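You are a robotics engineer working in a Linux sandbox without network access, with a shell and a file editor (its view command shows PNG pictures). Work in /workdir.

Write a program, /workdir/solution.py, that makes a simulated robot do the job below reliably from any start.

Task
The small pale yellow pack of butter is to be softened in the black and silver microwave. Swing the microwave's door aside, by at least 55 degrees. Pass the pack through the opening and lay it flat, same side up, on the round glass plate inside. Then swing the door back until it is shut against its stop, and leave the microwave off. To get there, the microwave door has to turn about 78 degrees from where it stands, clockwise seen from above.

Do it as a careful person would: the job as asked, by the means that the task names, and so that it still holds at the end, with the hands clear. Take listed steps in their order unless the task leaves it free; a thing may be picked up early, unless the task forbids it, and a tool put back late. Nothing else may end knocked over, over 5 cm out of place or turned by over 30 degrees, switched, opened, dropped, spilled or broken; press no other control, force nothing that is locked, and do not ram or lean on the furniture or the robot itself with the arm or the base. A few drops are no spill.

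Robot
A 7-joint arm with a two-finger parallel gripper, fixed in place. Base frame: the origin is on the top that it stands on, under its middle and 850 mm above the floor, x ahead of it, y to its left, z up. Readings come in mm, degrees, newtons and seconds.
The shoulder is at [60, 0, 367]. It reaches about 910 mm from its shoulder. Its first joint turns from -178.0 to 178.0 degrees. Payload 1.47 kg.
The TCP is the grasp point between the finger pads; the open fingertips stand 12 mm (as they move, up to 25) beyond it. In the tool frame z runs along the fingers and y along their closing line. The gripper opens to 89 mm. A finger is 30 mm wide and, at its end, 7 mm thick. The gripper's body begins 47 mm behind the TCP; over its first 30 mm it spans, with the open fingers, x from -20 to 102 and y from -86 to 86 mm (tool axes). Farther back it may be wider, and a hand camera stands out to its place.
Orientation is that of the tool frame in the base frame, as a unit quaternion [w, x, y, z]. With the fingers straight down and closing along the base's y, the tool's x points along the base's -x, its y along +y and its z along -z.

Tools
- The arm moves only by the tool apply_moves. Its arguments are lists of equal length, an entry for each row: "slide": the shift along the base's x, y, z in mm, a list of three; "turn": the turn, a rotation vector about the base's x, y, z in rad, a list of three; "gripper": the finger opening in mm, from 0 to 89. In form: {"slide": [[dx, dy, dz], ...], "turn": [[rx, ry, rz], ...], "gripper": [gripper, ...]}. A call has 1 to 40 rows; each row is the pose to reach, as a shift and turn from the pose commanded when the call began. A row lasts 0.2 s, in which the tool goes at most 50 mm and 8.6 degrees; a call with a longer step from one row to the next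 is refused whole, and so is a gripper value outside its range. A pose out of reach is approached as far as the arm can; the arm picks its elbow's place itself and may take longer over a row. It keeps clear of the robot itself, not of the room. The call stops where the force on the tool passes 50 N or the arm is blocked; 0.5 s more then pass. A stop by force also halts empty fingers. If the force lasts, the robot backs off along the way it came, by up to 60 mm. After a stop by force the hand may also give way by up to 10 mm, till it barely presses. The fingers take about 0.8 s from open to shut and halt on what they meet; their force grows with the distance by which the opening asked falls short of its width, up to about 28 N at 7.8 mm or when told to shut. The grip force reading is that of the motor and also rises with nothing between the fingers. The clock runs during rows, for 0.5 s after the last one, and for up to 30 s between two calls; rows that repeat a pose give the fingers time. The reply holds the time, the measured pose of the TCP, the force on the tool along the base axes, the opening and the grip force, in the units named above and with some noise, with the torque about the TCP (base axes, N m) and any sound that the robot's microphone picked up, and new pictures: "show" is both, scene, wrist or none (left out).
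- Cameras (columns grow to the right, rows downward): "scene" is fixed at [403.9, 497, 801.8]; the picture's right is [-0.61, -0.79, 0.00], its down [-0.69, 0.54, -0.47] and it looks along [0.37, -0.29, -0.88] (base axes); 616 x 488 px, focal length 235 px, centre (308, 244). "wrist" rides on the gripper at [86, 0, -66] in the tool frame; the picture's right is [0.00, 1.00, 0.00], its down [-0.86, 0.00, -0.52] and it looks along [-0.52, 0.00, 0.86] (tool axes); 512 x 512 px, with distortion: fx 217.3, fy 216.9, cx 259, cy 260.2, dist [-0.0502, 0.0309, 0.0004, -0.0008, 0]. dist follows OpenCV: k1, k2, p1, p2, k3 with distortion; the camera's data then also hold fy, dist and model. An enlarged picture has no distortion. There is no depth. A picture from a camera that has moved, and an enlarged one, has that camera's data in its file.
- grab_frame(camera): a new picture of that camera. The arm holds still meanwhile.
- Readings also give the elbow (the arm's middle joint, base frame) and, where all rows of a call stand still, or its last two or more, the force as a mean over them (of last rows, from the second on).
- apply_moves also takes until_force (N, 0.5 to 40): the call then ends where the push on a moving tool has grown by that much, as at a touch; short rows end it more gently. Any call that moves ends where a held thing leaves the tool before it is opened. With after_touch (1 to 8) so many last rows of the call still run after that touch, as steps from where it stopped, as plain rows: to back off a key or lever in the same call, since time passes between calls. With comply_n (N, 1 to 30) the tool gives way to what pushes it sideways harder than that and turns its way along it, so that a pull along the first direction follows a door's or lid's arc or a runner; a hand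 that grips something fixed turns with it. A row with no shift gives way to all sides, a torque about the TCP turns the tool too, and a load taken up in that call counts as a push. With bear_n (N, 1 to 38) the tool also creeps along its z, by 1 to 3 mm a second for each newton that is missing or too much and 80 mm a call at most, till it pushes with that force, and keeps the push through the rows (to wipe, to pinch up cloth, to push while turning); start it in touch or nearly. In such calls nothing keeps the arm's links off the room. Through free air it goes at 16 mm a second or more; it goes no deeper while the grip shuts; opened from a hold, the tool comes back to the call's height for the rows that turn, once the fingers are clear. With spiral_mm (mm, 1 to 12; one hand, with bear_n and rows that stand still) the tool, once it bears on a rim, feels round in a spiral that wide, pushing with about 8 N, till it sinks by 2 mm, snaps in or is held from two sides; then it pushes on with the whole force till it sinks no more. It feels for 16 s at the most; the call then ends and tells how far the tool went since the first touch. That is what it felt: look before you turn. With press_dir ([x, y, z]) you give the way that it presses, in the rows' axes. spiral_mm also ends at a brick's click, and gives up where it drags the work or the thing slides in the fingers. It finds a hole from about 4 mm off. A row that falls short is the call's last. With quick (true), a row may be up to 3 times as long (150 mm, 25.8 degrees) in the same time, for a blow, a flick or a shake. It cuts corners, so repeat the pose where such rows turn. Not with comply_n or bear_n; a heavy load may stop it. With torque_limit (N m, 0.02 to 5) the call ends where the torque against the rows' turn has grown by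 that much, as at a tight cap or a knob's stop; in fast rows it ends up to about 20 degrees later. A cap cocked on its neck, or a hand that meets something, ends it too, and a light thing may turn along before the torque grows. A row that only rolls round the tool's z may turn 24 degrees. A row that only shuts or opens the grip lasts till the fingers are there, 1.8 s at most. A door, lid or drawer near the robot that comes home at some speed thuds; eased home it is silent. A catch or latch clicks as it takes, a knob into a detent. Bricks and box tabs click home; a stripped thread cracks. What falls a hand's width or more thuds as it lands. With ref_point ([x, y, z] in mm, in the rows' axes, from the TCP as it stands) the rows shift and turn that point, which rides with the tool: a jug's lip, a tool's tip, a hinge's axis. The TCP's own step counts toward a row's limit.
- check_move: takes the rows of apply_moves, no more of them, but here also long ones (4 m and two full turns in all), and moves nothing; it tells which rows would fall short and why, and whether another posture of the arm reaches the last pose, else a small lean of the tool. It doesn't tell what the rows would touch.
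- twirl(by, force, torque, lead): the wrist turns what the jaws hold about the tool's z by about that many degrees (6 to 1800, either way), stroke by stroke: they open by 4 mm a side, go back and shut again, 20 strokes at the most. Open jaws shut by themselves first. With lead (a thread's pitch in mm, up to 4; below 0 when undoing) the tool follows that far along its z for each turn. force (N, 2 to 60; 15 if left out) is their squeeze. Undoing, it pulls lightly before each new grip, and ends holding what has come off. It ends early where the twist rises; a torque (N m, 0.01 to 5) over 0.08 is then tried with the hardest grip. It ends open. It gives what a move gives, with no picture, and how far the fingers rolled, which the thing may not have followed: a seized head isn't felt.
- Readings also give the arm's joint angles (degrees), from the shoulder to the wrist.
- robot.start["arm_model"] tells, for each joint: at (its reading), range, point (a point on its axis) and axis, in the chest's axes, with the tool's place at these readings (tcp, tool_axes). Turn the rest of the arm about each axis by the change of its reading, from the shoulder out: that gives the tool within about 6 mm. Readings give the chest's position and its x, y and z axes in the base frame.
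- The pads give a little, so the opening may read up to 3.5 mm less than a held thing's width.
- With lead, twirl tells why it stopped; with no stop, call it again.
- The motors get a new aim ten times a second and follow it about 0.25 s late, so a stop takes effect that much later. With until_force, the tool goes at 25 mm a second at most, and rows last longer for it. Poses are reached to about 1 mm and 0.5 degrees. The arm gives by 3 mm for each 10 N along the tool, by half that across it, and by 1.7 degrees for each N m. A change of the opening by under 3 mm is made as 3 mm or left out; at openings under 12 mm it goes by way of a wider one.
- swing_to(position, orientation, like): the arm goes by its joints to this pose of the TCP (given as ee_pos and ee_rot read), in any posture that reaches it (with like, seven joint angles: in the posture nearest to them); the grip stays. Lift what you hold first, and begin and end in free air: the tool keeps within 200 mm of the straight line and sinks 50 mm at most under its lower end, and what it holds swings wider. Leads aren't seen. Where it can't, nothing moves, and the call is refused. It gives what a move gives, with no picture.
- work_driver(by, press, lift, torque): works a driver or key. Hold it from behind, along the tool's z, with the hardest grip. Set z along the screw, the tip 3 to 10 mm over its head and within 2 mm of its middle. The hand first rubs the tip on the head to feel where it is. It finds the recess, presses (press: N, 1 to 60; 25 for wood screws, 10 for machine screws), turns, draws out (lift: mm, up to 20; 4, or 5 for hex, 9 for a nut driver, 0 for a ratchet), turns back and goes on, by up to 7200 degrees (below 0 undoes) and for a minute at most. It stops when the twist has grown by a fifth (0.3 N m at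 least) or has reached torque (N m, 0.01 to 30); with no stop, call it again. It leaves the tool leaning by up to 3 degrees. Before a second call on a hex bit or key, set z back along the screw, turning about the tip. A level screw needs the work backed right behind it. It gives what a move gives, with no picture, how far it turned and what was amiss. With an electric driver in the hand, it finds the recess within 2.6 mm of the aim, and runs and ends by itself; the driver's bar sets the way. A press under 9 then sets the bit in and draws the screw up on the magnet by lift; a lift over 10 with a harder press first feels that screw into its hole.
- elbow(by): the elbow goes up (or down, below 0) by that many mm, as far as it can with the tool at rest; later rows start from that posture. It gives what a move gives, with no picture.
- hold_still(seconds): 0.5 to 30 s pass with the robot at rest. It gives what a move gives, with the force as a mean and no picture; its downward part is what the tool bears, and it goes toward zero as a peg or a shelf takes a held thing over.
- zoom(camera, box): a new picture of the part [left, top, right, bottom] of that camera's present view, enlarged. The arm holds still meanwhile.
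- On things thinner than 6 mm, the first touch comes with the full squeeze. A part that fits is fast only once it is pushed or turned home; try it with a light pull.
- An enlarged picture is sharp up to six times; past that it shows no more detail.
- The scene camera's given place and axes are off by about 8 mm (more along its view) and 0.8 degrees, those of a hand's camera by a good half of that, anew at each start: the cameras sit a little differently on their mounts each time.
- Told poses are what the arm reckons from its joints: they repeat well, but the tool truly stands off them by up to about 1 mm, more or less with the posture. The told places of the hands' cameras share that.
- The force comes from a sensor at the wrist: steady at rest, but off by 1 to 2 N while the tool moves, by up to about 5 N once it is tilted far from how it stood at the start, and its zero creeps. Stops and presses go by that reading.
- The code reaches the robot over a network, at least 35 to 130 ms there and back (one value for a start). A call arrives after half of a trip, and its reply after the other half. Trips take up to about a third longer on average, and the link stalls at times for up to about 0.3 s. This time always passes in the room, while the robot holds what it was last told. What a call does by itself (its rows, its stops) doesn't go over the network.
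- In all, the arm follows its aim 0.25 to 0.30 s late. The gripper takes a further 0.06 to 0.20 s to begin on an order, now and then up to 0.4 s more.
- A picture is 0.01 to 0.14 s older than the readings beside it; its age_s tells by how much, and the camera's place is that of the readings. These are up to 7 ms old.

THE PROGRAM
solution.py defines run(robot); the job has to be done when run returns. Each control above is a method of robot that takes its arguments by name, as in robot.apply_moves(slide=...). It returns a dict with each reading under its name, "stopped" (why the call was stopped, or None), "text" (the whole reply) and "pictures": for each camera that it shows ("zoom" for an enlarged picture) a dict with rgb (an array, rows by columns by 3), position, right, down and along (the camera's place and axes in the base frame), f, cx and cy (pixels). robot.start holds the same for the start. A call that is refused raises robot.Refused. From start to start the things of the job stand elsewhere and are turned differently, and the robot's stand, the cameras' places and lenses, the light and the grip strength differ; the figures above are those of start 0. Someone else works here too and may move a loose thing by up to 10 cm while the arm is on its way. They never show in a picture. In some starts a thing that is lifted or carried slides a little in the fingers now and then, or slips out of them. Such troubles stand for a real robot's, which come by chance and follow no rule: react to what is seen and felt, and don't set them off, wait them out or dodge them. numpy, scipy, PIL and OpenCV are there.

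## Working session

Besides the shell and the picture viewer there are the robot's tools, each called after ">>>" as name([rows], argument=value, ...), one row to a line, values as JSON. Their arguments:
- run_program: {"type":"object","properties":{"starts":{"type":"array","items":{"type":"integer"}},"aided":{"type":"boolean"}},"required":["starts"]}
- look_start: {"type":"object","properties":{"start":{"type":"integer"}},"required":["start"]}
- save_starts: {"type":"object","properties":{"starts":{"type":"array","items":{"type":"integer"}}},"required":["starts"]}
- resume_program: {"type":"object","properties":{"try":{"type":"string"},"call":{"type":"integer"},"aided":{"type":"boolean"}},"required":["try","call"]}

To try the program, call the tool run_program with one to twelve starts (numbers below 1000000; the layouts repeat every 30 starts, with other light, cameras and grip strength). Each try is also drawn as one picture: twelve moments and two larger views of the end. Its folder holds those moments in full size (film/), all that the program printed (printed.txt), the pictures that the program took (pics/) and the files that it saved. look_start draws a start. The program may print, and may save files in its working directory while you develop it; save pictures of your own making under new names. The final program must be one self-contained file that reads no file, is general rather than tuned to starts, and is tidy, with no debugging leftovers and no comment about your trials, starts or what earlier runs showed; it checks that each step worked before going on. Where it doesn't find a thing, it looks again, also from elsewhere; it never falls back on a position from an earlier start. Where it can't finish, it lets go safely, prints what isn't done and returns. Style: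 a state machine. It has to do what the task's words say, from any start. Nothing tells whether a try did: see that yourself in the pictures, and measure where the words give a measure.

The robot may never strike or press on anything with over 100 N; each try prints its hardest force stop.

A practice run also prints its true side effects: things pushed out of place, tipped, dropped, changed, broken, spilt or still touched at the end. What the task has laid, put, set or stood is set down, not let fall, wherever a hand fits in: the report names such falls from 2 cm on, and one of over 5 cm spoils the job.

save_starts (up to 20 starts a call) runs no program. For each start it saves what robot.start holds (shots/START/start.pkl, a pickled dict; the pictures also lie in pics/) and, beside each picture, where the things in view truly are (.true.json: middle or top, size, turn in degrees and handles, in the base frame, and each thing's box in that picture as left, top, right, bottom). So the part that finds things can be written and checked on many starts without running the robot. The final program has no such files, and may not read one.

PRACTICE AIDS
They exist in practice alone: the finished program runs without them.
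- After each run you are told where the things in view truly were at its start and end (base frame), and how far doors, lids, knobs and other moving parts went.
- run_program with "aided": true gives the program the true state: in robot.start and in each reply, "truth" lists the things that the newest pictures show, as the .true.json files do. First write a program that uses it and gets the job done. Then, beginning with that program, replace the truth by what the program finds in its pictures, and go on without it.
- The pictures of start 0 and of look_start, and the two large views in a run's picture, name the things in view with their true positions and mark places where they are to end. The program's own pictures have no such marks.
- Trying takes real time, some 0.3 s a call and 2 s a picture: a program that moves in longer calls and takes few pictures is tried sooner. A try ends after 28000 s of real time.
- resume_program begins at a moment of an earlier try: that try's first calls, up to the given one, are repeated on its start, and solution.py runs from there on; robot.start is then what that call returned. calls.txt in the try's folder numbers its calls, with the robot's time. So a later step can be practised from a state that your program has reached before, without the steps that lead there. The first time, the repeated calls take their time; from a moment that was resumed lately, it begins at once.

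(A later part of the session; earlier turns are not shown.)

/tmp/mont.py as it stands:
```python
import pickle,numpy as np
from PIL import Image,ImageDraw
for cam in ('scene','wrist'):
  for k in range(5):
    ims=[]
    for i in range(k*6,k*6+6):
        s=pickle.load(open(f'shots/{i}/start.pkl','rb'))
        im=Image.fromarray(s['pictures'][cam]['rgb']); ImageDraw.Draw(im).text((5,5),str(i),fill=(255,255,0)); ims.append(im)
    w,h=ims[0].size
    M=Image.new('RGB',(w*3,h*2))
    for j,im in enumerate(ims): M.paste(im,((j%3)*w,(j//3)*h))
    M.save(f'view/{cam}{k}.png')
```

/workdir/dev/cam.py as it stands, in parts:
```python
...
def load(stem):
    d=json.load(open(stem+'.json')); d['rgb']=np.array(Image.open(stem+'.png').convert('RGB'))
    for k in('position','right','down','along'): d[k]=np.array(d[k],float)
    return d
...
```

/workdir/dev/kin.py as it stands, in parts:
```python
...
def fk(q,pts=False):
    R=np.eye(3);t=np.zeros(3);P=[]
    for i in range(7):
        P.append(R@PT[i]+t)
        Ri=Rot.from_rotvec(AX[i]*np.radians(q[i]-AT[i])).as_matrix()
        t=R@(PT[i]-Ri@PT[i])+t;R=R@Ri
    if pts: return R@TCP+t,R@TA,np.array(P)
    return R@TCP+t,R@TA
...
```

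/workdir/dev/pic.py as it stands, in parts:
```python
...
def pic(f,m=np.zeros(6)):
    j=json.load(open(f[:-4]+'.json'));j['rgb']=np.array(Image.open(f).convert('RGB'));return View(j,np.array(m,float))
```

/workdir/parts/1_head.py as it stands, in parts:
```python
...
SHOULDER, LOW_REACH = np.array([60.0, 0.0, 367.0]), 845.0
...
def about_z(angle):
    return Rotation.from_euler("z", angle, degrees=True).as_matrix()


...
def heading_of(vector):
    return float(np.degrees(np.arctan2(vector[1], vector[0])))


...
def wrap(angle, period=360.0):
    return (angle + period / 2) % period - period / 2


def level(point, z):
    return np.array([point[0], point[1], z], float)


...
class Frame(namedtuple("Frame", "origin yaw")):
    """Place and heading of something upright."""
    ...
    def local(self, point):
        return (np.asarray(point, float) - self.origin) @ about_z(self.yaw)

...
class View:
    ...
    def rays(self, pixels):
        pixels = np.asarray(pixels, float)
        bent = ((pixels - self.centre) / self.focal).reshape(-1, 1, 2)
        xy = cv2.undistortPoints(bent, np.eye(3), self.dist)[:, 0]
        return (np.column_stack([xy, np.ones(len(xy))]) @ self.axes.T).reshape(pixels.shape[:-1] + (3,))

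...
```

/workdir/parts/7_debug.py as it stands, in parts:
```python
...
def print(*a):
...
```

```bash
cd /workdir && for s in 60 92 96; do echo "--- $s"; awk '/== regrip_pack/{p=1} p' runs/015_start$s/log.txt | cut -c1-220 | head -60; done
```

```text
--- 60
== regrip_pack
    72.4 [522.5 312.6  81.5] F [ 0.3  0.1 -0.3] g 88.40 0.10 [ 44  54 -11 132  -3 -63  11]  
sight 0.94 (574 348 34)
    75.8 [554.  335.4  30.4] F [ 0.4 -0.1 -0.4] g 88.40 0.00 [ 43  65 -10 118  -1 -60  11]  
    77.0 [554.  335.1  30.6] F [-0.4 -0.7  2. ] g 62.70 17.40 [ 43  65 -10 118  -1 -60  10]  
== lay_pack
    78.3 [558.  340.2  98. ] F [ 0.3 -0.3 -0.2] g 56.40 0.00 [ 45  52 -12 126  -1 -54  11]  stopped in row 5: the held thing left the tool; the commanded pose is now the measured one
lay_pack: stopped in row 5: the held thing left the tool; the commanded pose is now the measured one
== recover
    79.5 [558.  340.6  98.5] F [ 0.7 -0.2 -0.3] g 88.40 0.10 [ 45  52 -11 126  -1 -54  11]  
== check_pack
    80.4 [569.3 319.6 129.9] F [ 0.6  0.1 -0.3] g 88.40 0.00 [ 42  46 -12 129  -6 -52  12]  
inside 0.39 [-134.3 -116.5    0. ]
    82.8 [479.8 301.4 199.9] F [ 0.5  0.1 -0.3] g 88.40 0.00 [ 46  14 -13 148 -10 -22  10]  
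    84.5 [427.8 300.1 379.9] F [-0.7 -0.2 -0.6] g 88.40 0.00 [ 21  -8  17 120   3  59  -2]  
== find_pack
    86.0 [428.5 300.8 379.8] F [-0.3  0.   0. ] g 88.40 0.10 [ 22  -8  17 119   3  59  -2]  
    87.6 [416.  301.3 254.2] F [ 0.2 -0.2 -0.3] g 88.40 0.10 [ 40  -6   1 147   1  16  -1]  
    89.1 [354.3 258.1 254.6] F [ 0.1 -0.1 -0.3] g 88.40 0.00 [ 13 -25  34 159  34  21 -25]  
    90.3 [404.5 184.7 255.1] F [ 0.  -0.1 -0.1] g 88.40 0.10 [ -5 -26  39 159  39  22 -28]  
    91.9 [466.4 226.  254.4] F [ 0.2 -0.2  0. ] g 88.40 0.10 [ 29  -7   0 147   0  16  -1]  
pack 0.88 (573 346 33)
room 22.10
== pick_pack
    99.6 [561.3 338.9 299.6] F [-0.2  0.  -0.2] g 88.40 0.00 [32 28  3 84 -2 68  2]  
    101.1 [561.  338.5 158.5] F [-0.2 -0.1 -0.3] g 88.40 0.00 [33 37  1 94 -1 49  1]  
    104.7 [561.2 337.8  83. ] F [-0.3 -0.1  0.2] g 88.40 0.00 [33 45  1 94 -1 41  2]  
sight 0.77 (574 349 33)
== regrip_pack
    107.7 [520.  313.3  80.8] F [ 0.1  0.3 -0.4] g 88.40 0.00 [ 37  53  -2 133   1 -62   3]  
sight 0.95 (572 347 33)
    111.2 [551.8 334.   31.2] F [0.4 0.2 0.1] g 88.40 0.10 [ 37  64  -2 119   3 -60   2]  
    112.5 [551.7 334.   31.5] F [ 0.9  0.4 -0.3] g 62.70 16.70 [ 37  64  -2 119   3 -60   2]  
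== lay_pack
    117.5 [814.1 378.   94.3] F [ 0.4  0.1 -2.8] g 62.70 16.40 [ 26  83   1  52   0 -11  -1]  stopped in row 20: the arm was blocked; the commanded pose is now the measured one
lay_pack: stopped in row 20: the arm was blocked; the commanded pose is now the measured one
== recover
    118.4 [814.  379.8  92.9] F [ 0.7 -0.1 -2.8] g 62.70 17.00 [ 26  83   1  51   0 -10  -1]  stopped in row 3: the arm was blocked; the commanded pose is now the measured one
    119.8 [814.  380.2  94.3] F [ 0.1 -0.3 -0.5] g 88.40 0.00 [ 26  83   1  51   0 -10  -1]  
== check_pack
    121.9 [569.3 361.9 129.3] F [ 0.4 -0.3 -0.5] g 88.40 0.10 [ 42  47   0 124  16 -47  -2]  
inside 0.58 [-10.6  -6.4   0. ]
    123.8 [479.2 300.4 199.8] F [ 0.1  0.2 -0.2] g 88.40 0.10 [ 33  13   4 149   3 -22  -2]  
    125.4 [428.1 299.5 379.5] F [-0.7  0.  -0.6] g 88.40 0.10 [ 48  -8  -8 120  -1  58   1]  
== close_door
    129.3 [306.5 562.9 320.3] F [ 0.1 -0.3  0.1] g 44.90 0.10 [ 70  56   0  33 -10 108 148]  
    133.5 [305.9 561.9 228.4] F [-0.3 -0.1  0. ] g 44.90 0.00 [ 70  51   1  56 -11  90 151]  
    134.7 [306.1 561.6 227.9] F [ 1.   0.3 -0.1] g 11.90 27.70 [ 70  51   0  56 -11  90 151]  
    137.9 [349.5 420.9 227.7] F [4.3 2.9 0.2] g 11.90 28.30 [ 62  21   0 107 -21  63 128]  
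door 54.0 pull 5.2 [ -38.8 -348.1  228. ]
    140.8 [444.  313.5 227.7] F [ 2.3  3.9 -0.1] g 11.90 28.10 [ 50  10  -4 125 -27  44  95]  
door 30.4 pull 4.5 [ -38.8 -347.   228. ]
    143.8 [565.3 254.7 227.7] F [ 0.7  3.6 -0.1] g 11.90 27.30 [ 35  16  -6 119 -22  30  55]  
door 8.1 pull 3.7 [ -38.7 -346.2  228. ]
    148.0 [614.9 245.8 227.6] F [-0.6  3.6 -0.3] g 11.90 27.30 [ 28  22  -2 112 -16  30  38] click 
door -0.2 pull 3.6 [ -38.7 -345.5  228. ]
    149.6 [617.4 242.6 229.5] F [0.1 0.  0. ] g 44.90 0.10 [ 28  22  -3 111 -16  30  39]  
    150.9 [614.1 246.1 320.3] F [ 0.1 -0.3 -0.1] g 44.90 0.10 [ 27  14  -1 106 -13  42  35]  
== check_door
gap 0.00 1.00
--- 92
== regrip_pack
    80.2 [521.1 312.9  81.5] F [-1.   1.6  0.4] g 88.80 0.10 [ 42  54  -9 132  -2 -63   8]  
sight 0.90 (576 348 34)
    83.7 [556.3 335.   29.9] F [-0.8  1.6  0.3] g 88.80 0.00 [ 41  65  -8 118   0 -59   8]  
    85.4 [556.3 334.7  30.3] F [-1.7  1.   1.4] g 63.10 16.80 [ 41  65  -8 118   0 -59   8]  
== lay_pack
    90.9 [794.6 385.   93.2] F [-0.8  1.3 -2.5] g 63.10 16.60 [ 28  79  -2  60  -4 -15   6]  stopped in row 19: the arm was blocked (forearm on something outside); the commanded pose is now the measured one
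lay_pack: stopped in row 19: the arm was blocked (forearm on something outside); the commanded pose is now the measured one
== recover
    93.1 [794.7 385.3  83.5] F [-0.9  1.6 -0.7] g 63.10 16.80 [ 28  81  -2  58  -4 -15   6]  stopped in row 8: the force on the tool changed by as much as was asked; the commanded pose now lies on the row's line, as far 
    94.3 [794.7 385.3  83.6] F [-0.8  1.3  0. ] g 88.80 0.10 [ 28  81  -2  58  -4 -15   6]  
== check_pack
    96.5 [569.3 365.2 129.5] F [-0.9  1.5 -0.2] g 88.80 0.00 [ 46  47  -6 124  14 -46   3]  
inside 0.48 [-39.2  -2.6   0. ]
    98.2 [479.6 298.3 199.2] F [-0.2  1.9 -0.2] g 88.80 0.10 [ 39  13  -4 149  -1 -21   1]  
    100.5 [431.6 300.2 379.8] F [-0.3  0.4 -0.4] g 88.80 0.20 [ 36  -8   2 119   1  58  -1]  
== close_door
    104.5 [306.1 558.3 320.2] F [-0.4  0.4 -0.3] g 45.60 0.10 [ 66  53  12  38 -19 107 151]  
    109.8 [307.1 556.9 229.3] F [-0.2 -0.1 -0.3] g 45.60 0.10 [ 64  50  12  58 -19  90 154]  
    111.2 [307.3 556.8 229. ] F [ 0.6  0.  -0.1] g 12.00 27.80 [ 64  50  12  58 -19  90 154]  
    114.2 [351.2 419.2 228.8] F [-0.8  0.5  3.4] g 12.00 28.00 [ 51  21  13 107 -25  64 130]  
door 54.0 pull -0.4 [ -38.  -346.9  228. ]
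    117.4 [447.5 310.8 228.6] F [-1.   0.3  3. ] g 12.00 28.00 [ 37  10   8 124 -30  45  97]  
door 30.0 pull -0.2 [ -38. -347.  228.]
    120.4 [568.3 253.2 228.6] F [-0.6  0.4  4.4] g 12.00 27.30 [ 23  16   6 118 -26  32  58]  
door 7.9 pull 0.3 [ -38.  -347.4  228. ]
    124.4 [616.  244.6 228.1] F [-6.4 -0.7  6.2] g 12.00 27.90 [ 18  22   8 111 -23  30  43] click 
door -0.0 pull -0.7 [ -38.  -347.4  228. ]
    126.4 [615.9 244.6 228. ] F [-0.5  0.8 -0.3] g 44.80 0.00 [ 18  22   8 111 -23  30  43]  
    127.6 [617.7 245.7 317.6] F [-0.4  0.  -0.3] g 44.80 0.20 [ 16  15  10 105 -17  43  37]  
== check_door
gap 0.00 2.00
    130.3 [430.5 298.7 380.7] F [-0.5  0.6 -0.1] g 44.80 0.10 [ 19  -8  19 119   3  59  -3]  
--- 96
== regrip_pack
    136.9 [521.4 314.4  82. ] F [-1.3 -0.4 -1. ] g 88.90 0.00 [ 33  53   1 132   0 -63  -1]  
sight 0.93 (573 350 34)
    140.4 [553.3 336.2  29.4] F [-1.4 -0.5 -0.8] g 88.90 0.00 [ 33  64   1 118   0 -60  -1]  
    142.2 [553.6 336.2  30.7] F [-2.8 -1.6  2.7] g 63.20 17.10 [ 33  64   1 118   0 -60  -1]  
== lay_pack
    144.0 [579.2 368.1  97.2] F [-1.1  0.6 -0.3] g 56.70 0.00 [ 38  54   2 118  11 -49  -3]  stopped in row 7: the held thing left the tool; the commanded pose is now the measured one
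lay_pack: stopped in row 7: the held thing left the tool; the commanded pose is now the measured one
== recover
    145.3 [579.3 368.5  97.4] F [-1.3 -0.3 -0.8] g 88.90 0.10 [ 38  54   1 118  12 -49  -3]  
== check_pack
    146.1 [568.7 348.5 129.9] F [-0.8  0.1 -1.2] g 88.90 0.10 [ 37  46   2 126  10 -49  -3]  
inside 0.35 [-147.8  -96.8    0. ]
    147.9 [478.4 299.9 199.7] F [-0.6  0.4 -0.7] g 88.90 0.10 [ 32  13   4 149   3 -22  -3]  
    149.6 [428.4 300.  378.9] F [-0.4 -0.1 -0.6] g 88.90 0.10 [ 39  -8   0 120   0  58   0]  
== find_pack
    150.4 [429.2 300.6 380.2] F [-0.4  0.1  0.1] g 88.90 0.10 [ 39  -8   0 120   0  58   0]  
    152.1 [415.  302.5 254. ] F [-0.5  0.3  0. ] g 88.90 0.00 [ 40  -6   1 147   1  15  -1]  
    153.9 [353.9 258.5 254.4] F [-0.5  0.3 -0.4] g 88.90 0.10 [ 13 -25  34 160  34  20 -24]  
    156.0 [403.6 186.5 254.2] F [-0.5  0.3 -0.4] g 88.90 0.00 [ -4 -26  38 159  39  22 -28]  
    157.8 [465.6 228.4 254.7] F [-0.7  0.2 -0.3] g 88.90 0.10 [ 29  -7   1 147   0  16   0]  
pack 0.89 (568 344 28)
room 22.65
== pick_pack
    164.7 [555.4 337.1 299.7] F [-0.2  0.2  0.1] g 88.90 0.10 [32 26  3 86 -1 67  7]  
    166.1 [555.8 338.  158.6] F [-0.2  0.1  0.4] g 88.90 0.10 [34 36  1 95 -1 49  7]  
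    169.8 [556.1 336.9  82.7] F [0.1 0.2 0.3] g 88.90 0.10 [33 44  1 95 -1 41  6]  
sight 0.79 (569 345 28)
== regrip_pack
    173.0 [515.4 310.7  81.7] F [-0.8 -0.5 -0.7] g 88.90 0.10 [ 44  53  -5 133   9 -63   6]  
sight 0.93 (567 342 28)
    176.4 [545.  330.9  29.8] F [-1.1 -0.4 -0.8] g 88.90 0.00 [ 43  64  -5 120  10 -60   6]  
    178.4 [544.9 330.8  30.1] F [-0.9 -0.7 -0.7] g 63.20 16.70 [ 43  64  -5 120  10 -60   6]  
== lay_pack
    183.4 [811.2 382.5  95.6] F [-1.2 -0.3 -3.4] g 63.20 16.40 [ 27  82  -1  52  -2 -12   2]  stopped in row 20: the arm was blocked (forearm on something outside); the commanded pose is now the measured one
lay_pack: stopped in row 20: the arm was blocked (forearm on something outside); the commanded pose is now the measured one
== recover
    184.7 [811.4 382.7  91.8] F [-1.  -0.4 -3.1] g 63.20 16.20 [ 27  83  -1  52  -2 -11   2]  stopped in row 4: the arm was blocked; the commanded pose is now the measured one
    186.7 [811.3 383.5  92.1] F [-0.9 -0.4 -0.9] g 88.90 0.00 [ 27  83  -1  51  -2 -11   2]  
== check_pack
    189.6 [569.  362.8 130. ] F [-1.  -0.5 -1.2] g 88.90 0.00 [ 45  47  -4 124  15 -47   0]  
inside 0.71 [-9.9 -2.   0. ]
    191.6 [478.7 300.5 199.9] F [-0.6  0.  -0.9] g 88.90 0.20 [ 34  13   1 149  -2 -22   1]  
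    193.2 [428.5 299.9 380.6] F [-0.1  0.1  0.2] g 88.90 0.10 [ 38  -8   1 120   0  58   0]  
== close_door
    197.1 [308.5 559.8 320.9] F [ 0.2  0.7 -0.3] g 44.70 0.00 [ 67  53  11  38 -19 107 150]  
    201.4 [305.8 558.5 226.6] F [ 0.3  0.5 -0.2] g 44.70 0.10 [ 64  50  11  58 -18  90 154]  
    202.7 [306.3 559.5 227.3] F [0.9 0.2 0.9] g 12.00 27.40 [ 65  51  11  56 -18  91 153]  
    205.8 [349.6 421.3 227.1] F [ 2.6  2.  -0.5] g 12.00 27.40 [ 52  21  12 107 -25  64 130]  
door 53.9 pull 3.3 [ -39.5 -346.   228. ]
    208.8 [445.6 312.9 227.4] F [-1.4 -1.6 -2.1] g 12.00 27.90 [ 38  10   8 124 -30  45  97]  
door 30.0 pull -2.1 [ -39.5 -346.7  228. ]
    211.7 [565.4 255.2 227.2] F [-1.2 -2.3 -5.6] g 12.00 28.10 [ 24  16   5 119 -27  31  58]  
door 8.0 pull -2.4 [ -39.6 -347.4  228. ]
    215.7 [614.  246.2 227.3] F [-3.9 -2.9 -7.3] g 12.00 27.10 [ 19  22   7 111 -22  30  42] click 
door -0.1 pull -2.9 [ -39.6 -347.5  228. ]
    217.8 [614.2 246.4 227.8] F [-0.1  0.2 -0.6] g 44.70 0.00 [ 19  22   7 111 -22  31  42]  
    219.1 [615.4 246.  321.4] F [-0.3  0.1 -0.8] g 44.70 0.10 [ 17  15  10 106 -16  42  37]  
== check_door
gap 0.50 0.50
```

```bash
cd /workdir && awk '/== drag_pack/{p=1} p' runs/015_start93/log.txt | cut -c1-220 | head -30; cat dev/kin.py
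```

```text
== drag_pack
drag room 21.64 [ 91.5 112.9   0. ]
    56.6 [ 260.7 -476.9  180.7] F [ 0.3  0.4 -1.1] g 0.00 22.90 [-71  26  -8 109  38  60 -39]  
    58.9 [ 261.1 -476.5  144.3] F [ 0.4  0.4 -1.1] g 0.00 22.40 [-71  31  -7 109  40  57 -42]  stopped in row 2: the arm was blocked; the commanded pose is now the measured one
drag_pack: stopped in row 2: the arm was blocked; the commanded pose is now the measured one
== recover
    60.7 [ 239.2 -488.   320.1] F [ 0.6  0.4 -1.4] g 0.00 22.40 [-72  17 -11  99  32  78 -31]  
== find_pack
    62.5 [ 238.8 -488.5  320. ] F [ 0.3  0.3 -1.1] g 88.90 0.00 [-72  17 -11  99  32  78 -31]  
    64.4 [ 315.1 -383.4  257.6] F [ 0.3 -0.8  0.6] g 88.90 0.00 [-53  -7  -3 145  -1  21   1]  
    66.0 [ 279.7 -318.   257.5] F [ 0.4 -0.8  0.5] g 88.90 0.00 [-23 -26 -36 158 -33  27  23]  
    67.9 [ 202.2 -357.5  257.7] F [ 0.3 -0.8  0.7] g 88.90 0.00 [-36 -27 -37 158 -33  27  24]  
    69.5 [ 236.  -424.2  257. ] F [ 0.2 -0.5  0.6] g 88.90 0.00 [-66  -7  -1 145   0  21   0]  
pack 0.97 (298 -458 48)
room 3.46
== drag_pack
drag room 21.71 [ 91.4 113.    0. ]
    76.2 [ 260.9 -477.9  181. ] F [ 0.4  0.4 -0.6] g 0.00 20.70 [-70  27  -8 109  38  60 -40]  
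    78.7 [ 261.9 -476.1  141.6] F [ 0.3  0.4 -0.9] g 0.00 20.30 [-70  31  -8 109  40  56 -42]  stopped in row 2: the arm was blocked; the commanded pose is now the measured one
drag_pack: stopped in row 2: the arm was blocked; the commanded pose is now the measured one
== recover
    80.6 [ 239.7 -487.6  320.4] F [ 0.2  0.5 -0.7] g 0.00 21.00 [-71  17 -12  99  32  78 -31]  
== find_pack
    82.2 [ 239.6 -487.5  320.3] F [ 0.3  0.4 -1.1] g 88.90 0.00 [-71  17 -12  99  32  78 -31]  
    85.0 [ 315.2 -384.6  258.6] F [ 0.2 -0.8  0.5] g 88.90 0.10 [-52  -7  -4 145  -1  22   1]  
    86.5 [ 279.  -318.1  257.4] F [ 0.4 -0.7  0.6] g 88.90 0.00 [-22 -27 -37 158 -33  27  24]  
    87.6 [ 201.9 -358.5  257.5] F [ 0.2 -0.7  0.6] g 88.90 0.10 [-35 -27 -37 158 -33  27  23]  
    89.2 [ 235.9 -425.4  257.9] F [ 0.2 -0.5  0.7] g 88.90 0.20 [-68  -7   0 145   0  21   0]  
pack 0.97 (298 -458 48)
room 4.36
import pickle,numpy as np
from scipy.spatial.transform import Rotation as Rot
from scipy.optimize import least_squares
S=pickle.load(open('/workdir/shots/0/start.pkl','rb')); M=S['arm_model']
CH=np.array([0,0,367.2])
AT=np.array(M['at']);RG=np.array(M['range']);PT=np.array(M['point'])+CH;AX=np.array(M['axis']);AX/=np.linalg.norm(AX,axis=1)[:,None]
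TCP=np.array(M['tcp'])+CH;TA=Rot.from_matrix(np.array(M['tool_axes']).T).as_matrix()
def fk(q,pts=False):
    R=np.eye(3);t=np.zeros(3);P=[]
    for i in range(7):
        P.append(R@PT[i]+t)
        Ri=Rot.from_rotvec(AX[i]*np.radians(q[i]-AT[i])).as_matrix()
        t=R@(PT[i]-Ri@PT[i])+t;R=R@Ri
    if pts: return R@TCP+t,R@TA,np.array(P)
    return R@TCP+t,R@TA
def ik(p,R,q0,w=0.02):
    def f(q):
        a,b=fk(q)
        return np.r_[a-p,300*Rot.from_matrix(b@R.T).as_rotvec(),w*(q-q0)]
    r=least_squares(f,np.clip(q0,RG[:,0]+1,RG[:,1]-1),bounds=(RG[:,0],RG[:,1]))
    return r.x,np.linalg.norm(r.fun[:6])
def aim(head,pitch):
    h,p=np.radians([head,pitch])
    z=np.array([np.cos(h)*np.cos(p),np.sin(h)*np.cos(p),-np.sin(p)])
    y=np.array([np.sin(h),-np.cos(h),0]); return np.c_[np.cross(y,z),y,z]
if __name__=='__main__':
    np.set_printoptions(precision=0,suppress=True,linewidth=150)
    print(fk(np.zeros(7),True))
    for p,h,pt in [((515,20,22),0,30),((550,280,22),25,30),((616,246,151),0,20),((616,246,151),0,45),((780,365,75),26,30),((820,365,75),25,30),((820,365,75),25,20),((820,365,75),25,36),((400,250,300),0,20),((330,520,280),-78,90),((330,520,280),12,90)]:
        q,e=ik(np.array(p,float),aim(h,pt),np.array([np.degrees(np.arctan2(p[1],p[0]-60)),20,0,80,0,0,0]))
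        P=fk(q,True)[2]
        print(p,h,pt,'q',q,'err %.1f'%e,'elbow',P[3],'wrist',P[4])
```

View /workdir/runs/015_start93/film.png

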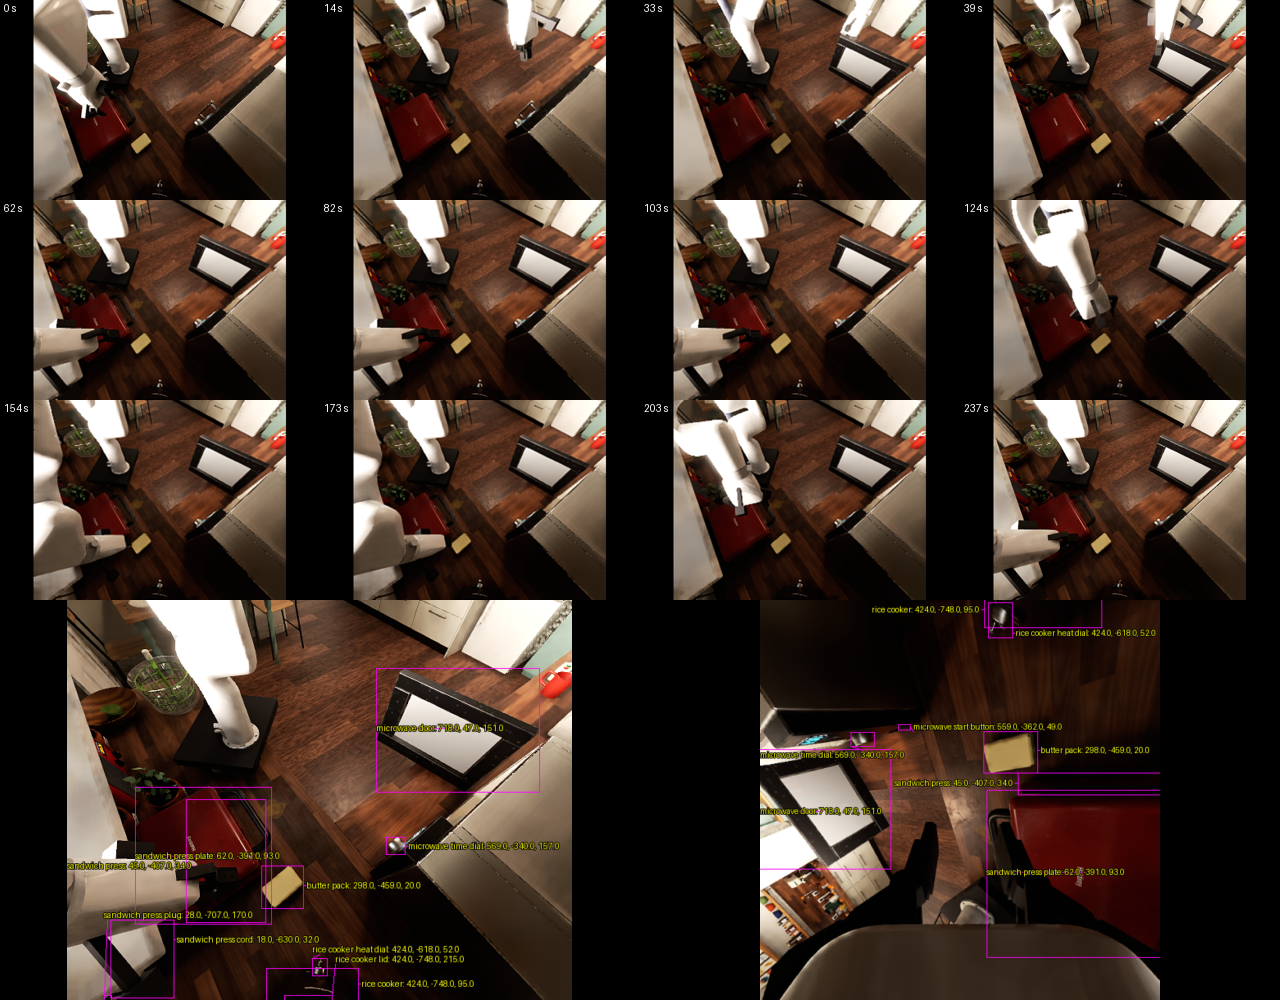

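```bash
cd /workdir && python3 dev/kin.py && python3 -c "
import pickle
S=pickle.load(open('shots/0/start.pkl','rb'));print(S['arm_model']['range'])"; ls runs/015_start93 runs/015_start93/film; grep -n "blocked" runs/015_start93/log.txt | cut -c1-150
```

```text
(array([ -41.,   -0., 1250.]), array([[-1.,  0., -0.],
       [-0., -1.,  0.],
       [-0.,  0.,  1.]]), array([[  60.,    0.,  367.],
       [  60.,    0.,  367.],
       [  60.,   -0.,  660.],
       [ 112.,    0.,  660.],
       [  35.,   -0., 1003.],
       [  35.,   -0., 1003.],
       [ -41.,    0., 1100.]]))
(515, 20, 22) 0 30 q [  4.  70.   0. 138.   4. -87.   2.] err 0.0 elbow [352.  23. 419.] wrist [263.  18.  80.]
(550, 280, 22) 25 30 q [ 33.  68.  -0. 121.   8. -69.   2.] err 0.0 elbow [303. 160. 430.] wrist [323. 172.  80.]
(616, 246, 151) 0 20 q [ 43.  55.  -3. 118.  43. -63.  -3.] err 0.0 elbow [258. 182. 494.] wrist [358. 250. 164.]
(616, 246, 151) 0 45 q [ 64.  42. -30. 123.  39. -18.   5.] err 0.0 elbow [185. 195. 555.] wrist [388. 239. 272.]
(780, 365, 75) 26 30 q [ 28.  79.  -1.  66.   2. -25.   0.] err 0.0 elbow [323. 139. 371.] wrist [554. 255. 133.]
(820, 365, 75) 25 30 q [ 27.  89.  -2.  46.   2. -15.   1.] err 0.0 elbow [323. 130. 319.] wrist [592. 258. 133.]
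(820, 365, 75) 25 20 q [ 27. 103.  -4.  28.   3. -21.   2.] err 0.1 elbow [307. 120. 252.] wrist [587. 254.  88.]
(820, 365, 75) 25 36 q [26. 86. -2. 48.  1. -7.  1.] err 0.0 elbow [326. 131. 337.] wrist [599. 260. 159.]
(400, 250, 300) 0 20 q [  41.  -17.   16.  158. -102.   50.  142.] err 0.0 elbow [ 23. -13. 662.] wrist [189. 203. 441.]
(330, 520, 280) -78 90 q [ 79.  26. -20.  92.  10.  64. 134.] err 0.0 elbow [110. 165. 610.] wrist [288. 457. 527.]
(330, 520, 280) 12 90 q [68. 25. -7. 92.  3. 63. 49.] err 0.0 elbow [129. 155. 612.] wrist [293. 454. 527.]
[[-175.0, 175.0], [-116.0, 118.0], [-175.0, 175.0], [-3.0, 181.0], [-175.0, 175.0], [-95.0, 178.0], [-175.0, 175.0]]
runs/015_start93:
calls.txt
film
film.png
log.txt
pics
printed.txt
solution.py

runs/015_start93/film:
00_0s.png
01_14s.png
02_33s.png
03_39s.png
04_62s.png
05_82s.png
06_103s.png
07_124s.png
08_154s.png
09_173s.png
10_203s.png
11_237s.png
36:    58.9 [ 261.1 -476.5  144.3] F [ 0.4  0.4 -1.1] g 0.00 22.40 [-71  31  -7 109  40  57 -42]  stopped in row 2: the arm was blocked; the commanded
37:drag_pack: stopped in row 2: the arm was blocked; the commanded pose is now the measured one
51:    78.7 [ 261.9 -476.1  141.6] F [ 0.3  0.4 -0.9] g 0.00 20.30 [-70  31  -8 109  40  56 -42]  stopped in row 2: the arm was blocked; the commanded
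52:drag_pack: stopped in row 2: the arm was blocked; the commanded pose is now the measured one
66:    100.1 [ 265.4 -478.1  138.9] F [ 0.3  0.4 -0.8] g 0.00 22.50 [-71  31  -6 109  40  55 -43]  stopped in row 2: the arm was blocked; the commande
67:drag_pack: stopped in row 2: the arm was blocked; the commanded pose is now the measured one
81:    118.3 [ 263.8 -477.9  142.7] F [ 0.5  0.5 -0.9] g 0.00 22.50 [-71  31  -7 109  40  56 -42]  stopped in row 2: the arm was blocked; the commande
82:drag_pack: stopped in row 2: the arm was blocked; the commanded pose is now the measured one
96:    136.9 [ 264.6 -477.7  143.1] F [ 0.5  0.8 -0.9] g 0.00 17.70 [-72  31  -6 109  40  56 -43]  stopped in row 2: the arm was blocked; the commande
97:drag_pack: stopped in row 2: the arm was blocked; the commanded pose is now the measured one
111:    156.3 [ 267.4 -479.4  139.2] F [ 0.6  0.6 -0.9] g 0.00 20.90 [-71  32  -7 108  41  56 -43]  stopped in row 2: the arm was blocked; the command
112:drag_pack: stopped in row 2: the arm was blocked; the commanded pose is now the measured one
126:    175.6 [ 265.7 -478.7  139.9] F [ 0.8  0.7 -0.7] g 0.00 23.30 [-71  31  -6 109  40  55 -43]  stopped in row 2: the arm was blocked (hand on som
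127:drag_pack: stopped in row 2: the arm was blocked (hand on something outside); the commanded pose is now the measured one
141:    195.1 [ 265.7 -478.2  141.8] F [ 0.6  0.7 -0.6] g 0.00 22.60 [-72  31  -5 109  40  56 -42]  stopped in row 2: the arm was blocked (hand on som
142:drag_pack: stopped in row 2: the arm was blocked (hand on something outside); the commanded pose is now the measured one
156:    214.2 [ 263.9 -478.   143.1] F [ 0.6  0.8 -0.8] g 0.00 21.50 [-71  31  -8 109  41  56 -43]  stopped in row 2: the arm was blocked (hand on som
157:drag_pack: stopped in row 2: the arm was blocked (hand on something outside); the commanded pose is now the measured one
171:    233.5 [ 267.4 -478.8  141.4] F [ 0.7  0.7 -0.8] g 0.00 22.70 [-71  31  -6 108  40  56 -43]  stopped in row 2: the arm was blocked (hand on som
172:drag_pack: stopped in row 2: the arm was blocked (hand on something outside); the commanded pose is now the measured one
```

View /workdir/runs/015_start93/film/08_154s.png

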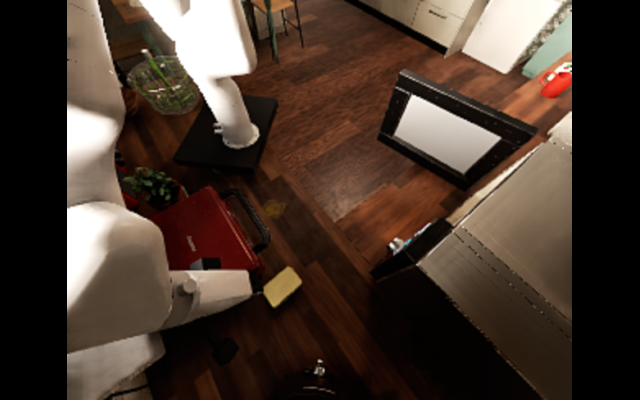

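```bash
cd /workdir && python3 - <<'E'
import sys; sys.path.insert(0,'dev')
from kin import *
np.set_printoptions(precision=0,suppress=True,linewidth=150)
def c0(p,yaw=-45):
    # to start-0 coordinates
    R=Rot.from_euler('z',-yaw,degrees=True).as_matrix()
    return p@R.T
for q in ([-71,31,-7,109,40,57,-42],[-71,31,-6,109,40,55,-43]):
    p,R,P=fk(np.array(q,float),True)
    print(p,c0(p),'z',c0(R[:,2])*100,'x',c0(R[:,0])*100); print(c0(P))
print('oven')
for q in ([26,83,1,52,0,-11,-1],[28,79,-2,60,-4,-15,6],[27,82,-1,52,-2,-12,2]):
    p,R,P=fk(np.array(q,float),True)
    print(p); print(P[3:])
E
for s in 64 90 91 95; do grep -A3 "== lay_pack" runs/015_start$s/log.txt | tail -3 | cut -c1-130; done; python3 - <<'E'
import json,glob
for s in range(30):
    f=glob.glob(f'/workdir/shots/{s}/**/*scene*.true.json',recursive=True)
    if s==0: print(open(f[0]).read()[:1500])
E
```

```text
[ 264. -473.  141.] [ 521. -148.  141.] z [ 14.  49. -86.] x [ 95. -30.  -1.]
[[  42.   42.  367.]
 [  42.   42.  367.]
 [ 178.  -24.  618.]
 [ 215.  -49.  592.]
 [ 446. -209.  380.]
 [ 446. -209.  380.]
 [ 500. -220.  270.]]
[ 270. -478.  141.] [ 529. -147.  141.] z [ 15.  47. -87.] x [ 96. -28.   2.]
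[[  42.   42.  367.]
 [  42.   42.  367.]
 [ 178.  -24.  618.]
 [ 216.  -48.  592.]
 [ 450. -203.  380.]
 [ 450. -203.  380.]
 [ 506. -217.  271.]]
oven
[813. 375.  89.]
[[327. 131. 351.]
 [592. 265. 164.]
 [592. 265. 164.]
 [702. 319. 172.]]
[793. 384.  89.]
[[324. 138. 372.]
 [578. 263. 164.]
 [578. 263. 164.]
 [683. 326. 173.]]
[816. 383. 107.]
[[325. 134. 356.]
 [595. 267. 174.]
 [595. 267. 174.]
 [702. 326. 187.]]
    94.6 [ 375.3 -783.9   98.1] F [-0.4  0.4 -3. ] g 61.60 15.60 [-67  84   6  48  30 -10 -34]  
    97.5 [ 374.9 -785.5   82.1] F [ 0.  -0.1 -0.2] g 61.60 16.10 [-66  88   6  43  29  -9 -33]  stopped in row 10: the force on th
    98.7 [ 373.9 -784.2   82.2] F [-0.3  0.2 -0.1] g 88.80 0.00 [-67  87   7  44  29 -10 -33]  
    131.2 [814.6 379.7  97.1] F [ 0.2  0.  -2.3] g 63.10 15.50 [ 27  83  -1  52   1 -12  -1]  
    133.4 [814.9 380.   87.8] F [ 0.2 -0.3 -2. ] g 63.10 16.10 [ 27  85   0  49   1 -12  -1]  stopped in row 8: the force on the t
    134.6 [814.9 380.1  89.6] F [ 0.3 -0.1  0.2] g 88.80 0.00 [ 27  85   0  49   1 -12  -1]  
    86.9 [814.3 381.9  97.9] F [ 0.2  0.1 -2.9] g 63.20 16.60 [ 27  83   2  51   9 -11 -10]  
    89.5 [814.  381.   83.2] F [-0.1  0.4 -1.2] g 63.20 16.30 [ 27  86   3  48   9 -11 -10]  stopped in row 10: the force on the t
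    91.5 [814.3 381.1  82. ] F [ 0.   0.  -0.3] g 88.80 0.00 [ 27  86   2  47   9 -11 -10]  
    195.3 [812.6 383.2  96.7] F [ 0.1 -1.5 -3.6] g 62.90 16.50 [ 27  83   1  52   3 -11  -4]  
    198.0 [813.  384.   83.3] F [-0.4 -1.5 -1.8] g 62.90 17.00 [ 27  86   0  48   3 -11  -4]  stopped in row 10: the force on the 
    199.2 [813.  384.   83.2] F [-0.3 -1.7 -0.9] g 88.70 0.00 [ 27  86   0  48   3 -11  -4]  
{"time_s": 0.0, "things": [{"name": "microwave door", "centre": [668.0, 406.0, 151.0], "handles": [[616.0, 246.0, 151.0]], "moves": "turns", "axis": [0.0, 0.0, -1.0], "pivot": [654.0, 593.0, 145.0], "now": 0.0, "shut_open": [0.0, 100.0], "box": [203, 204, 338, 317]}, {"name": "butter pack", "centre": [478.0, 23.0, 20.0], "size": [100.0, 65.0, 40.0], "yaw": 0.0, "tilt": 0, "foot_top_z": [0.0, 40.0], "box": [385, 242, 418, 273]}, {"name": "microwave time dial", "centre": [643.0, 162.0, 157.0], "handles": [[640.0, 162.0, 157.0]], "moves": "turns", "axis": [1.0, 0.0, 0.0], "pivot": [654.0, 162.0, 157.0], "now": -0.0, "shut_open": [0.0, 330.0], "box": [341, 220, 354, 234]}]}
```

```bash
cd /workdir && ls shots | sort -n | tr '\n' ' '; ls shots/3 shots/3/pics; cat dev/mont.py; cat dev/pic.py; python3 - <<'E'
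import pickle,json,glob,numpy as np
for s in range(30):
    S=pickle.load(open(f'/workdir/shots/{s}/start.pkl','rb'))
    print(s,np.round(S['pictures']['scene']['position']),np.round(S['pictures']['scene']['along'],2),np.round(S['ee_pos']))
E
```

```text
0 1 2 3 4 5 6 7 8 9 10 11 12 13 14 15 16 17 18 19 20 21 22 23 24 25 26 27 28 29 shots/3:
pics
start.pkl

shots/3/pics:
000_scene.json
000_scene.png
000_scene.true.json
000_wrist.json
000_wrist.png
000_wrist.true.json
import sys
from PIL import Image,ImageDraw
def mont(files,out,cols=3,size=None):
    ims=[]
    for f in files:
        im=Image.open(f).convert('RGB') if isinstance(f,str) else Image.fromarray(f)
        if size: im=im.resize((size,int(im.height*size/im.width)),Image.LANCZOS)
        if isinstance(f,str): ImageDraw.Draw(im).text((4,4),'/'.join(f.split('/')[-3:]),fill=(255,255,0))
        ims.append(im)
    w=max(i.width for i in ims);h=max(i.height for i in ims);cols=min(cols,len(ims))
    M=Image.new('RGB',(w*cols,h*((len(ims)+cols-1)//cols)))
    for j,im in enumerate(ims): M.paste(im,((j%cols)*w,(j//cols)*h))
    M.save(out)
if __name__=='__main__':
    mont(sys.argv[3:],'/workdir/view/m.png',int(sys.argv[1]),int(sys.argv[2]) or None)
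import glob,pickle,time,json,sys;sys.path.insert(0,'/workdir/dev');from mont import mont
from PIL import Image
exec(''.join(open(f).read() for f in sorted(glob.glob('/workdir/parts/[1234]_*.py'))))
np.set_printoptions(precision=1,suppress=True,linewidth=170)
def pic(f,m=np.zeros(6)):
    j=json.load(open(f[:-4]+'.json'));j['rgb']=np.array(Image.open(f).convert('RGB'));return View(j,np.array(m,float))
0 [404. 497. 802.] [ 0.37 -0.29 -0.88] [292. 319. 288.]
1 [223. 643. 644.] [ 0.31 -0.63 -0.72] [514.  30. 306.]
2 [227. 649. 804.] [ 0.7  -0.09 -0.71] [457.  72. 293.]
3 [ 223. -643.  644.] [ 0.31  0.65 -0.7 ] [359. 144. 382.]
4 [  55. -499.  642.] [ 0.5   0.09 -0.86] [ 394. -166.  351.]
5 [ 53. 646. 802.] [ 0.25 -0.44 -0.86] [463. 266. 315.]
6 [226. 645. 644.] [ 0.52 -0.48 -0.7 ] [ 448. -116.  285.]
7 [  53. -645.  802.] [ 0.25  0.47 -0.84] [ 432. -117.  325.]
8 [ 400. -644.  802.] [ 0.02  0.56 -0.83] [ 450. -110.  376.]
9 [ 56. 646. 803.] [ 0.56 -0.33 -0.76] [ 452. -102.  383.]
10 [398. 495. 642.] [-0.24 -0.46 -0.85] [196. 320. 371.]
11 [401. 645. 642.] [ 0.07 -0.46 -0.88] [260. 446. 289.]
12 [222. 644. 643.] [ 0.16 -0.61 -0.78] [462. 159. 329.]
13 [226. 646. 641.] [ 0.49 -0.32 -0.81] [377. 378. 367.]
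14 [400. 646. 802.] [ 0.02 -0.43 -0.9 ] [190. 317. 319.]
15 [220. 642. 644.] [-0.03 -0.78 -0.62] [ 422. -190.  355.]
16 [401. 645. 642.] [ 0.07 -0.49 -0.87] [283. 426. 318.]
17 [ 58. 649. 805.] [ 0.78 -0.14 -0.61] [372. 123. 338.]
18 [ 56. 651. 803.] [ 0.61  0.05 -0.79] [411. 165. 306.]
19 [224. 644. 644.] [ 0.36 -0.61 -0.71] [452. -99. 328.]
20 [226. 647. 643.] [ 0.61 -0.3  -0.74] [433. 312. 330.]
21 [ 57. 645. 645.] [ 0.65 -0.49 -0.58] [ 365. -253.  344.]
22 [ 55. 649. 802.] [ 0.48 -0.07 -0.87] [465. 203. 294.]
23 [226. 645. 644.] [ 0.54 -0.47 -0.69] [526. -22. 302.]
24 [398. 641. 646.] [-0.21 -0.88 -0.43] [ 208. -303.  303.]
25 [400. 645. 642.] [-0.03 -0.52 -0.85] [108. 356. 296.]
26 [400. 494. 803.] [ 0.03 -0.62 -0.79] [ 386. -200.  295.]
27 [399. 497. 801.] [-0.08 -0.27 -0.96] [116. 350. 309.]
28 [ 53. 640. 649.] [ 0.27 -0.94 -0.23] [476. 241. 294.]
29 [225. 644. 644.] [ 0.45 -0.54 -0.71] [461. -45. 379.]
```

```bash
cd /workdir && python3 dev/mont.py 2 0 shots/28/pics/000_scene.png shots/24/pics/000_scene.png shots/15/pics/000_scene.png shots/3/pics/000_scene.png
```

```text
(no output)
```

View /workdir/view/m.png

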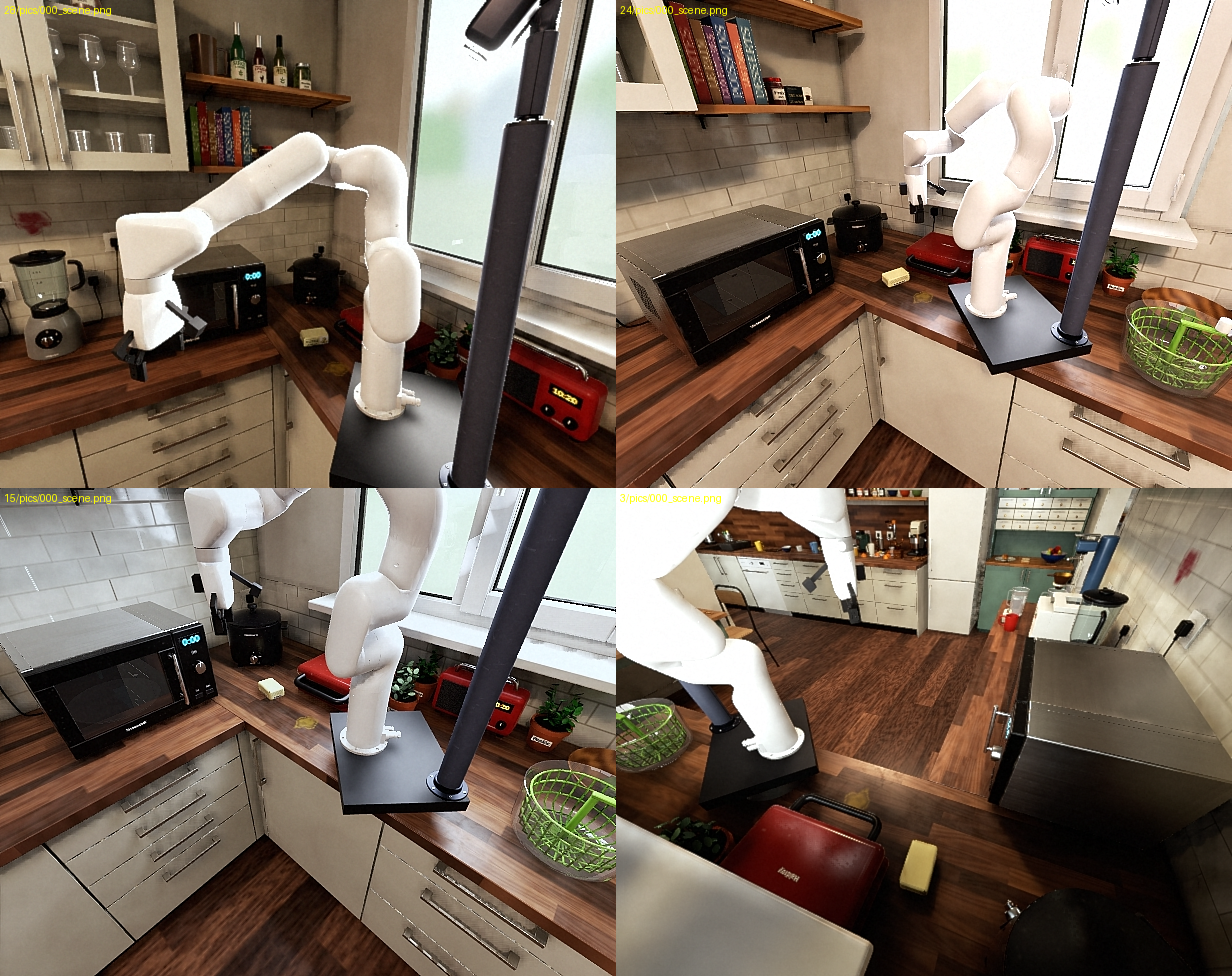

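```bash
cd /workdir && python3 - <<'E'
exec(open('dev/pic.py').read())
def oven_of(s):
    for f in glob.glob(f'shots/{s}/pics/*.true.json'):
        for t in json.load(open(f))['things']:
            if t['name']=='microwave door':
                p=np.array(t['pivot']);c=np.array(t['centre'])
                return Frame(level(p,0),heading_of(c-p)-heading_of(np.array([14,-187.])))
A=[];b=[]
for s,px in ((3,(255,452)),(15,(309,113))):
    v=pic(f'shots/{s}/pics/000_scene.png');o=oven_of(s)
    r=v.rays(np.array([px]))[0];r/=np.linalg.norm(r)
    p=o.local(v.position)+[654,593,0];d=r@about_z(o.yaw)
    M=np.eye(3)-np.outer(d,d);A.append(M);b.append(M@p)
x=np.linalg.lstsq(np.vstack(A),np.concatenate(b),rcond=None)[0];print(x)
for s in range(30):
    o=oven_of(s)
    P=[t for f in glob.glob(f'shots/{s}/pics/*.true.json') for t in json.load(open(f))['things'] if t['name']=='butter pack']
    print(s,round(o.yaw),o.local(level(SHOULDER,0))+[654,593,0],*( [o.local(P[0]['centre'])+[654,593,0],round(wrap(P[0]['yaw']-o.yaw,180))] if P else []))
E
```

```text
[ 537.9 -289.   294. ]
0 0 [60.  0.  0.] [478.  23.  20.] 0
1 0 [60.  0.  0.] [436.  70.  20.] 61
2 0 [60.  0.  0.] [453.  12.  20.] 15
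3 -45 [41.9 42.7  0. ] [ 534.6 -114.    20. ] -87
4 -90 [-0. 60.  0.] [286.  57.  20.] -57
5 0 [60.  0.  0.] [495.  50.  20.] 37
6 0 [60.  0.  0.] [384. -46.  20.] 45
7 -90 [-0. 60.  0.] [342.  11.  20.] -39
8 -45 [-8.3 43.5  0. ] [448.4 -12.1  20. ] 82
9 0 [10.  0.  0.] [375.  -9.  20.] 80
10 0 [10.  0.  0.] [521.  -5.  20.] 42
11 0 [60.  0.  0.] [395.  57.  20.] -30
12 0 [60.  0.  0.] [378.  59.  20.] -22
13 0 [60.  0.  0.] [417.  81.  20.] 75
14 0 [60.  0.  0.] [407.  17.  20.] -4
15 -45 [41.9 42.7  0. ] [537.5 -57.4  20. ] -13
16 0 [60.  0.  0.] [463.  80.  20.] -8
17 0 [60.  0.  0.] [400.  75.  20.] -69
18 0 [60.  0.  0.] [467.  66.  20.] 16
19 0 [60.  0.  0.] [410.  36.  20.] 81
20 0 [60.  0.  0.] [487.  17.  20.] 37
21 -45 [-8.3 43.5  0. ] [366.3 -65.8  20. ] -2
22 0 [60.  0.  0.] [406.  44.  20.] 6
23 0 [60.  0.  0.] [358. -16.  20.] -41
24 -45 [41.9 42.7  0. ] [459.7 -47.5  20. ] 65
25 0 [60.  0.  0.] [526.  76.  20.] 52
26 -45 [-8.3 43.5  0. ] [464.7 -11.4  20. ] 44
27 0 [60.  0.  0.] [448. -13.  20.] -30
28 -45 [41.9 42.7  0. ] [482.3 -22.   20. ] 77
29 0 [60.  0.  0.] [504.  82.  20.] 32
```

```bash
cd /workdir && for s in 60 64 90 91 92 95 96; do echo $s $(ls runs/015_start$s/pics | grep wrist.png | tr '\n' ' ' | sed 's/_wrist.png//g'); done; cat runs/015_start92/calls.txt | tail -25 | cut -c1-100; ls runs
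```

```text
60 000 004 006 008 011 013 030 032 035 037 042 052 059 065 067 070 072 077 080 088 104
64 000 005 007 009 012 014 017 034 036 039 041 047 057 066 082
90 000 004 006 008 011 013 030 032 035 037 043 052 059 065 067 070 072 077 086 095 110
91 000 004 006 008 011 013 030 033 035 037 042 052 062 078
92 000 005 007 009 012 014 031 033 036 038 043 053 063 079
95 000 004 006 009 012 014 031 033 036 038 044 055 057 059 061 067 076 084 090 092 094 096 101 104 111 117 119 121 123 128 130 139 153
96 000 004 006 008 011 013 030 033 035 037 047 049 052 054 066 068 070 072 077 086 093 099 101 104 106 111 113 122 136
38 73.9 s apply_moves
39 76.1 s apply_moves
40 77.3 s apply_moves
41 80.2 s apply_moves
42 80.3 s grab_frame
43 83.7 s apply_moves
44 85.4 s apply_moves
45 90.9 s apply_moves
46 93.1 s apply_moves
47 94.3 s apply_moves
48 96.5 s apply_moves
49 96.5 s grab_frame
50 98.2 s apply_moves
51 100.5 s apply_moves
52 104.5 s apply_moves
53 109.8 s apply_moves
54 111.2 s apply_moves
55 114.2 s apply_moves
56 117.4 s apply_moves
57 120.4 s apply_moves
58 124.4 s apply_moves
59 126.4 s apply_moves
60 127.6 s apply_moves
61 127.7 s grab_frame
62 130.3 s apply_moves
003_start0
004_start0
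005_start0
006_start21
007_start21
007_start23
007_start4
007_start6
008_start21
009_start21
010_start33
010_start37
010_start38
010_start40
010_start41
010_start44
010_start46
010_start51
010_start54
010_start55
010_start57
010_start58
011_start60
011_start81
012_start60
012_start63
012_start64
012_start81
013_start64
014_start64
015_start60
015_start64
015_start90
015_start91
015_start92
015_start93
015_start95
015_start96
```

```bash
cd /workdir && R=runs/015_start; python3 dev/mont.py 3 0 ${R}92/pics/063_wrist.png ${R}60/pics/088_wrist.png ${R}64/pics/066_wrist.png ${R}95/pics/084_wrist.png ${R}95/pics/139_wrist.png runs/012_start63/pics/081_wrist.png
```

```text
(no output)
```

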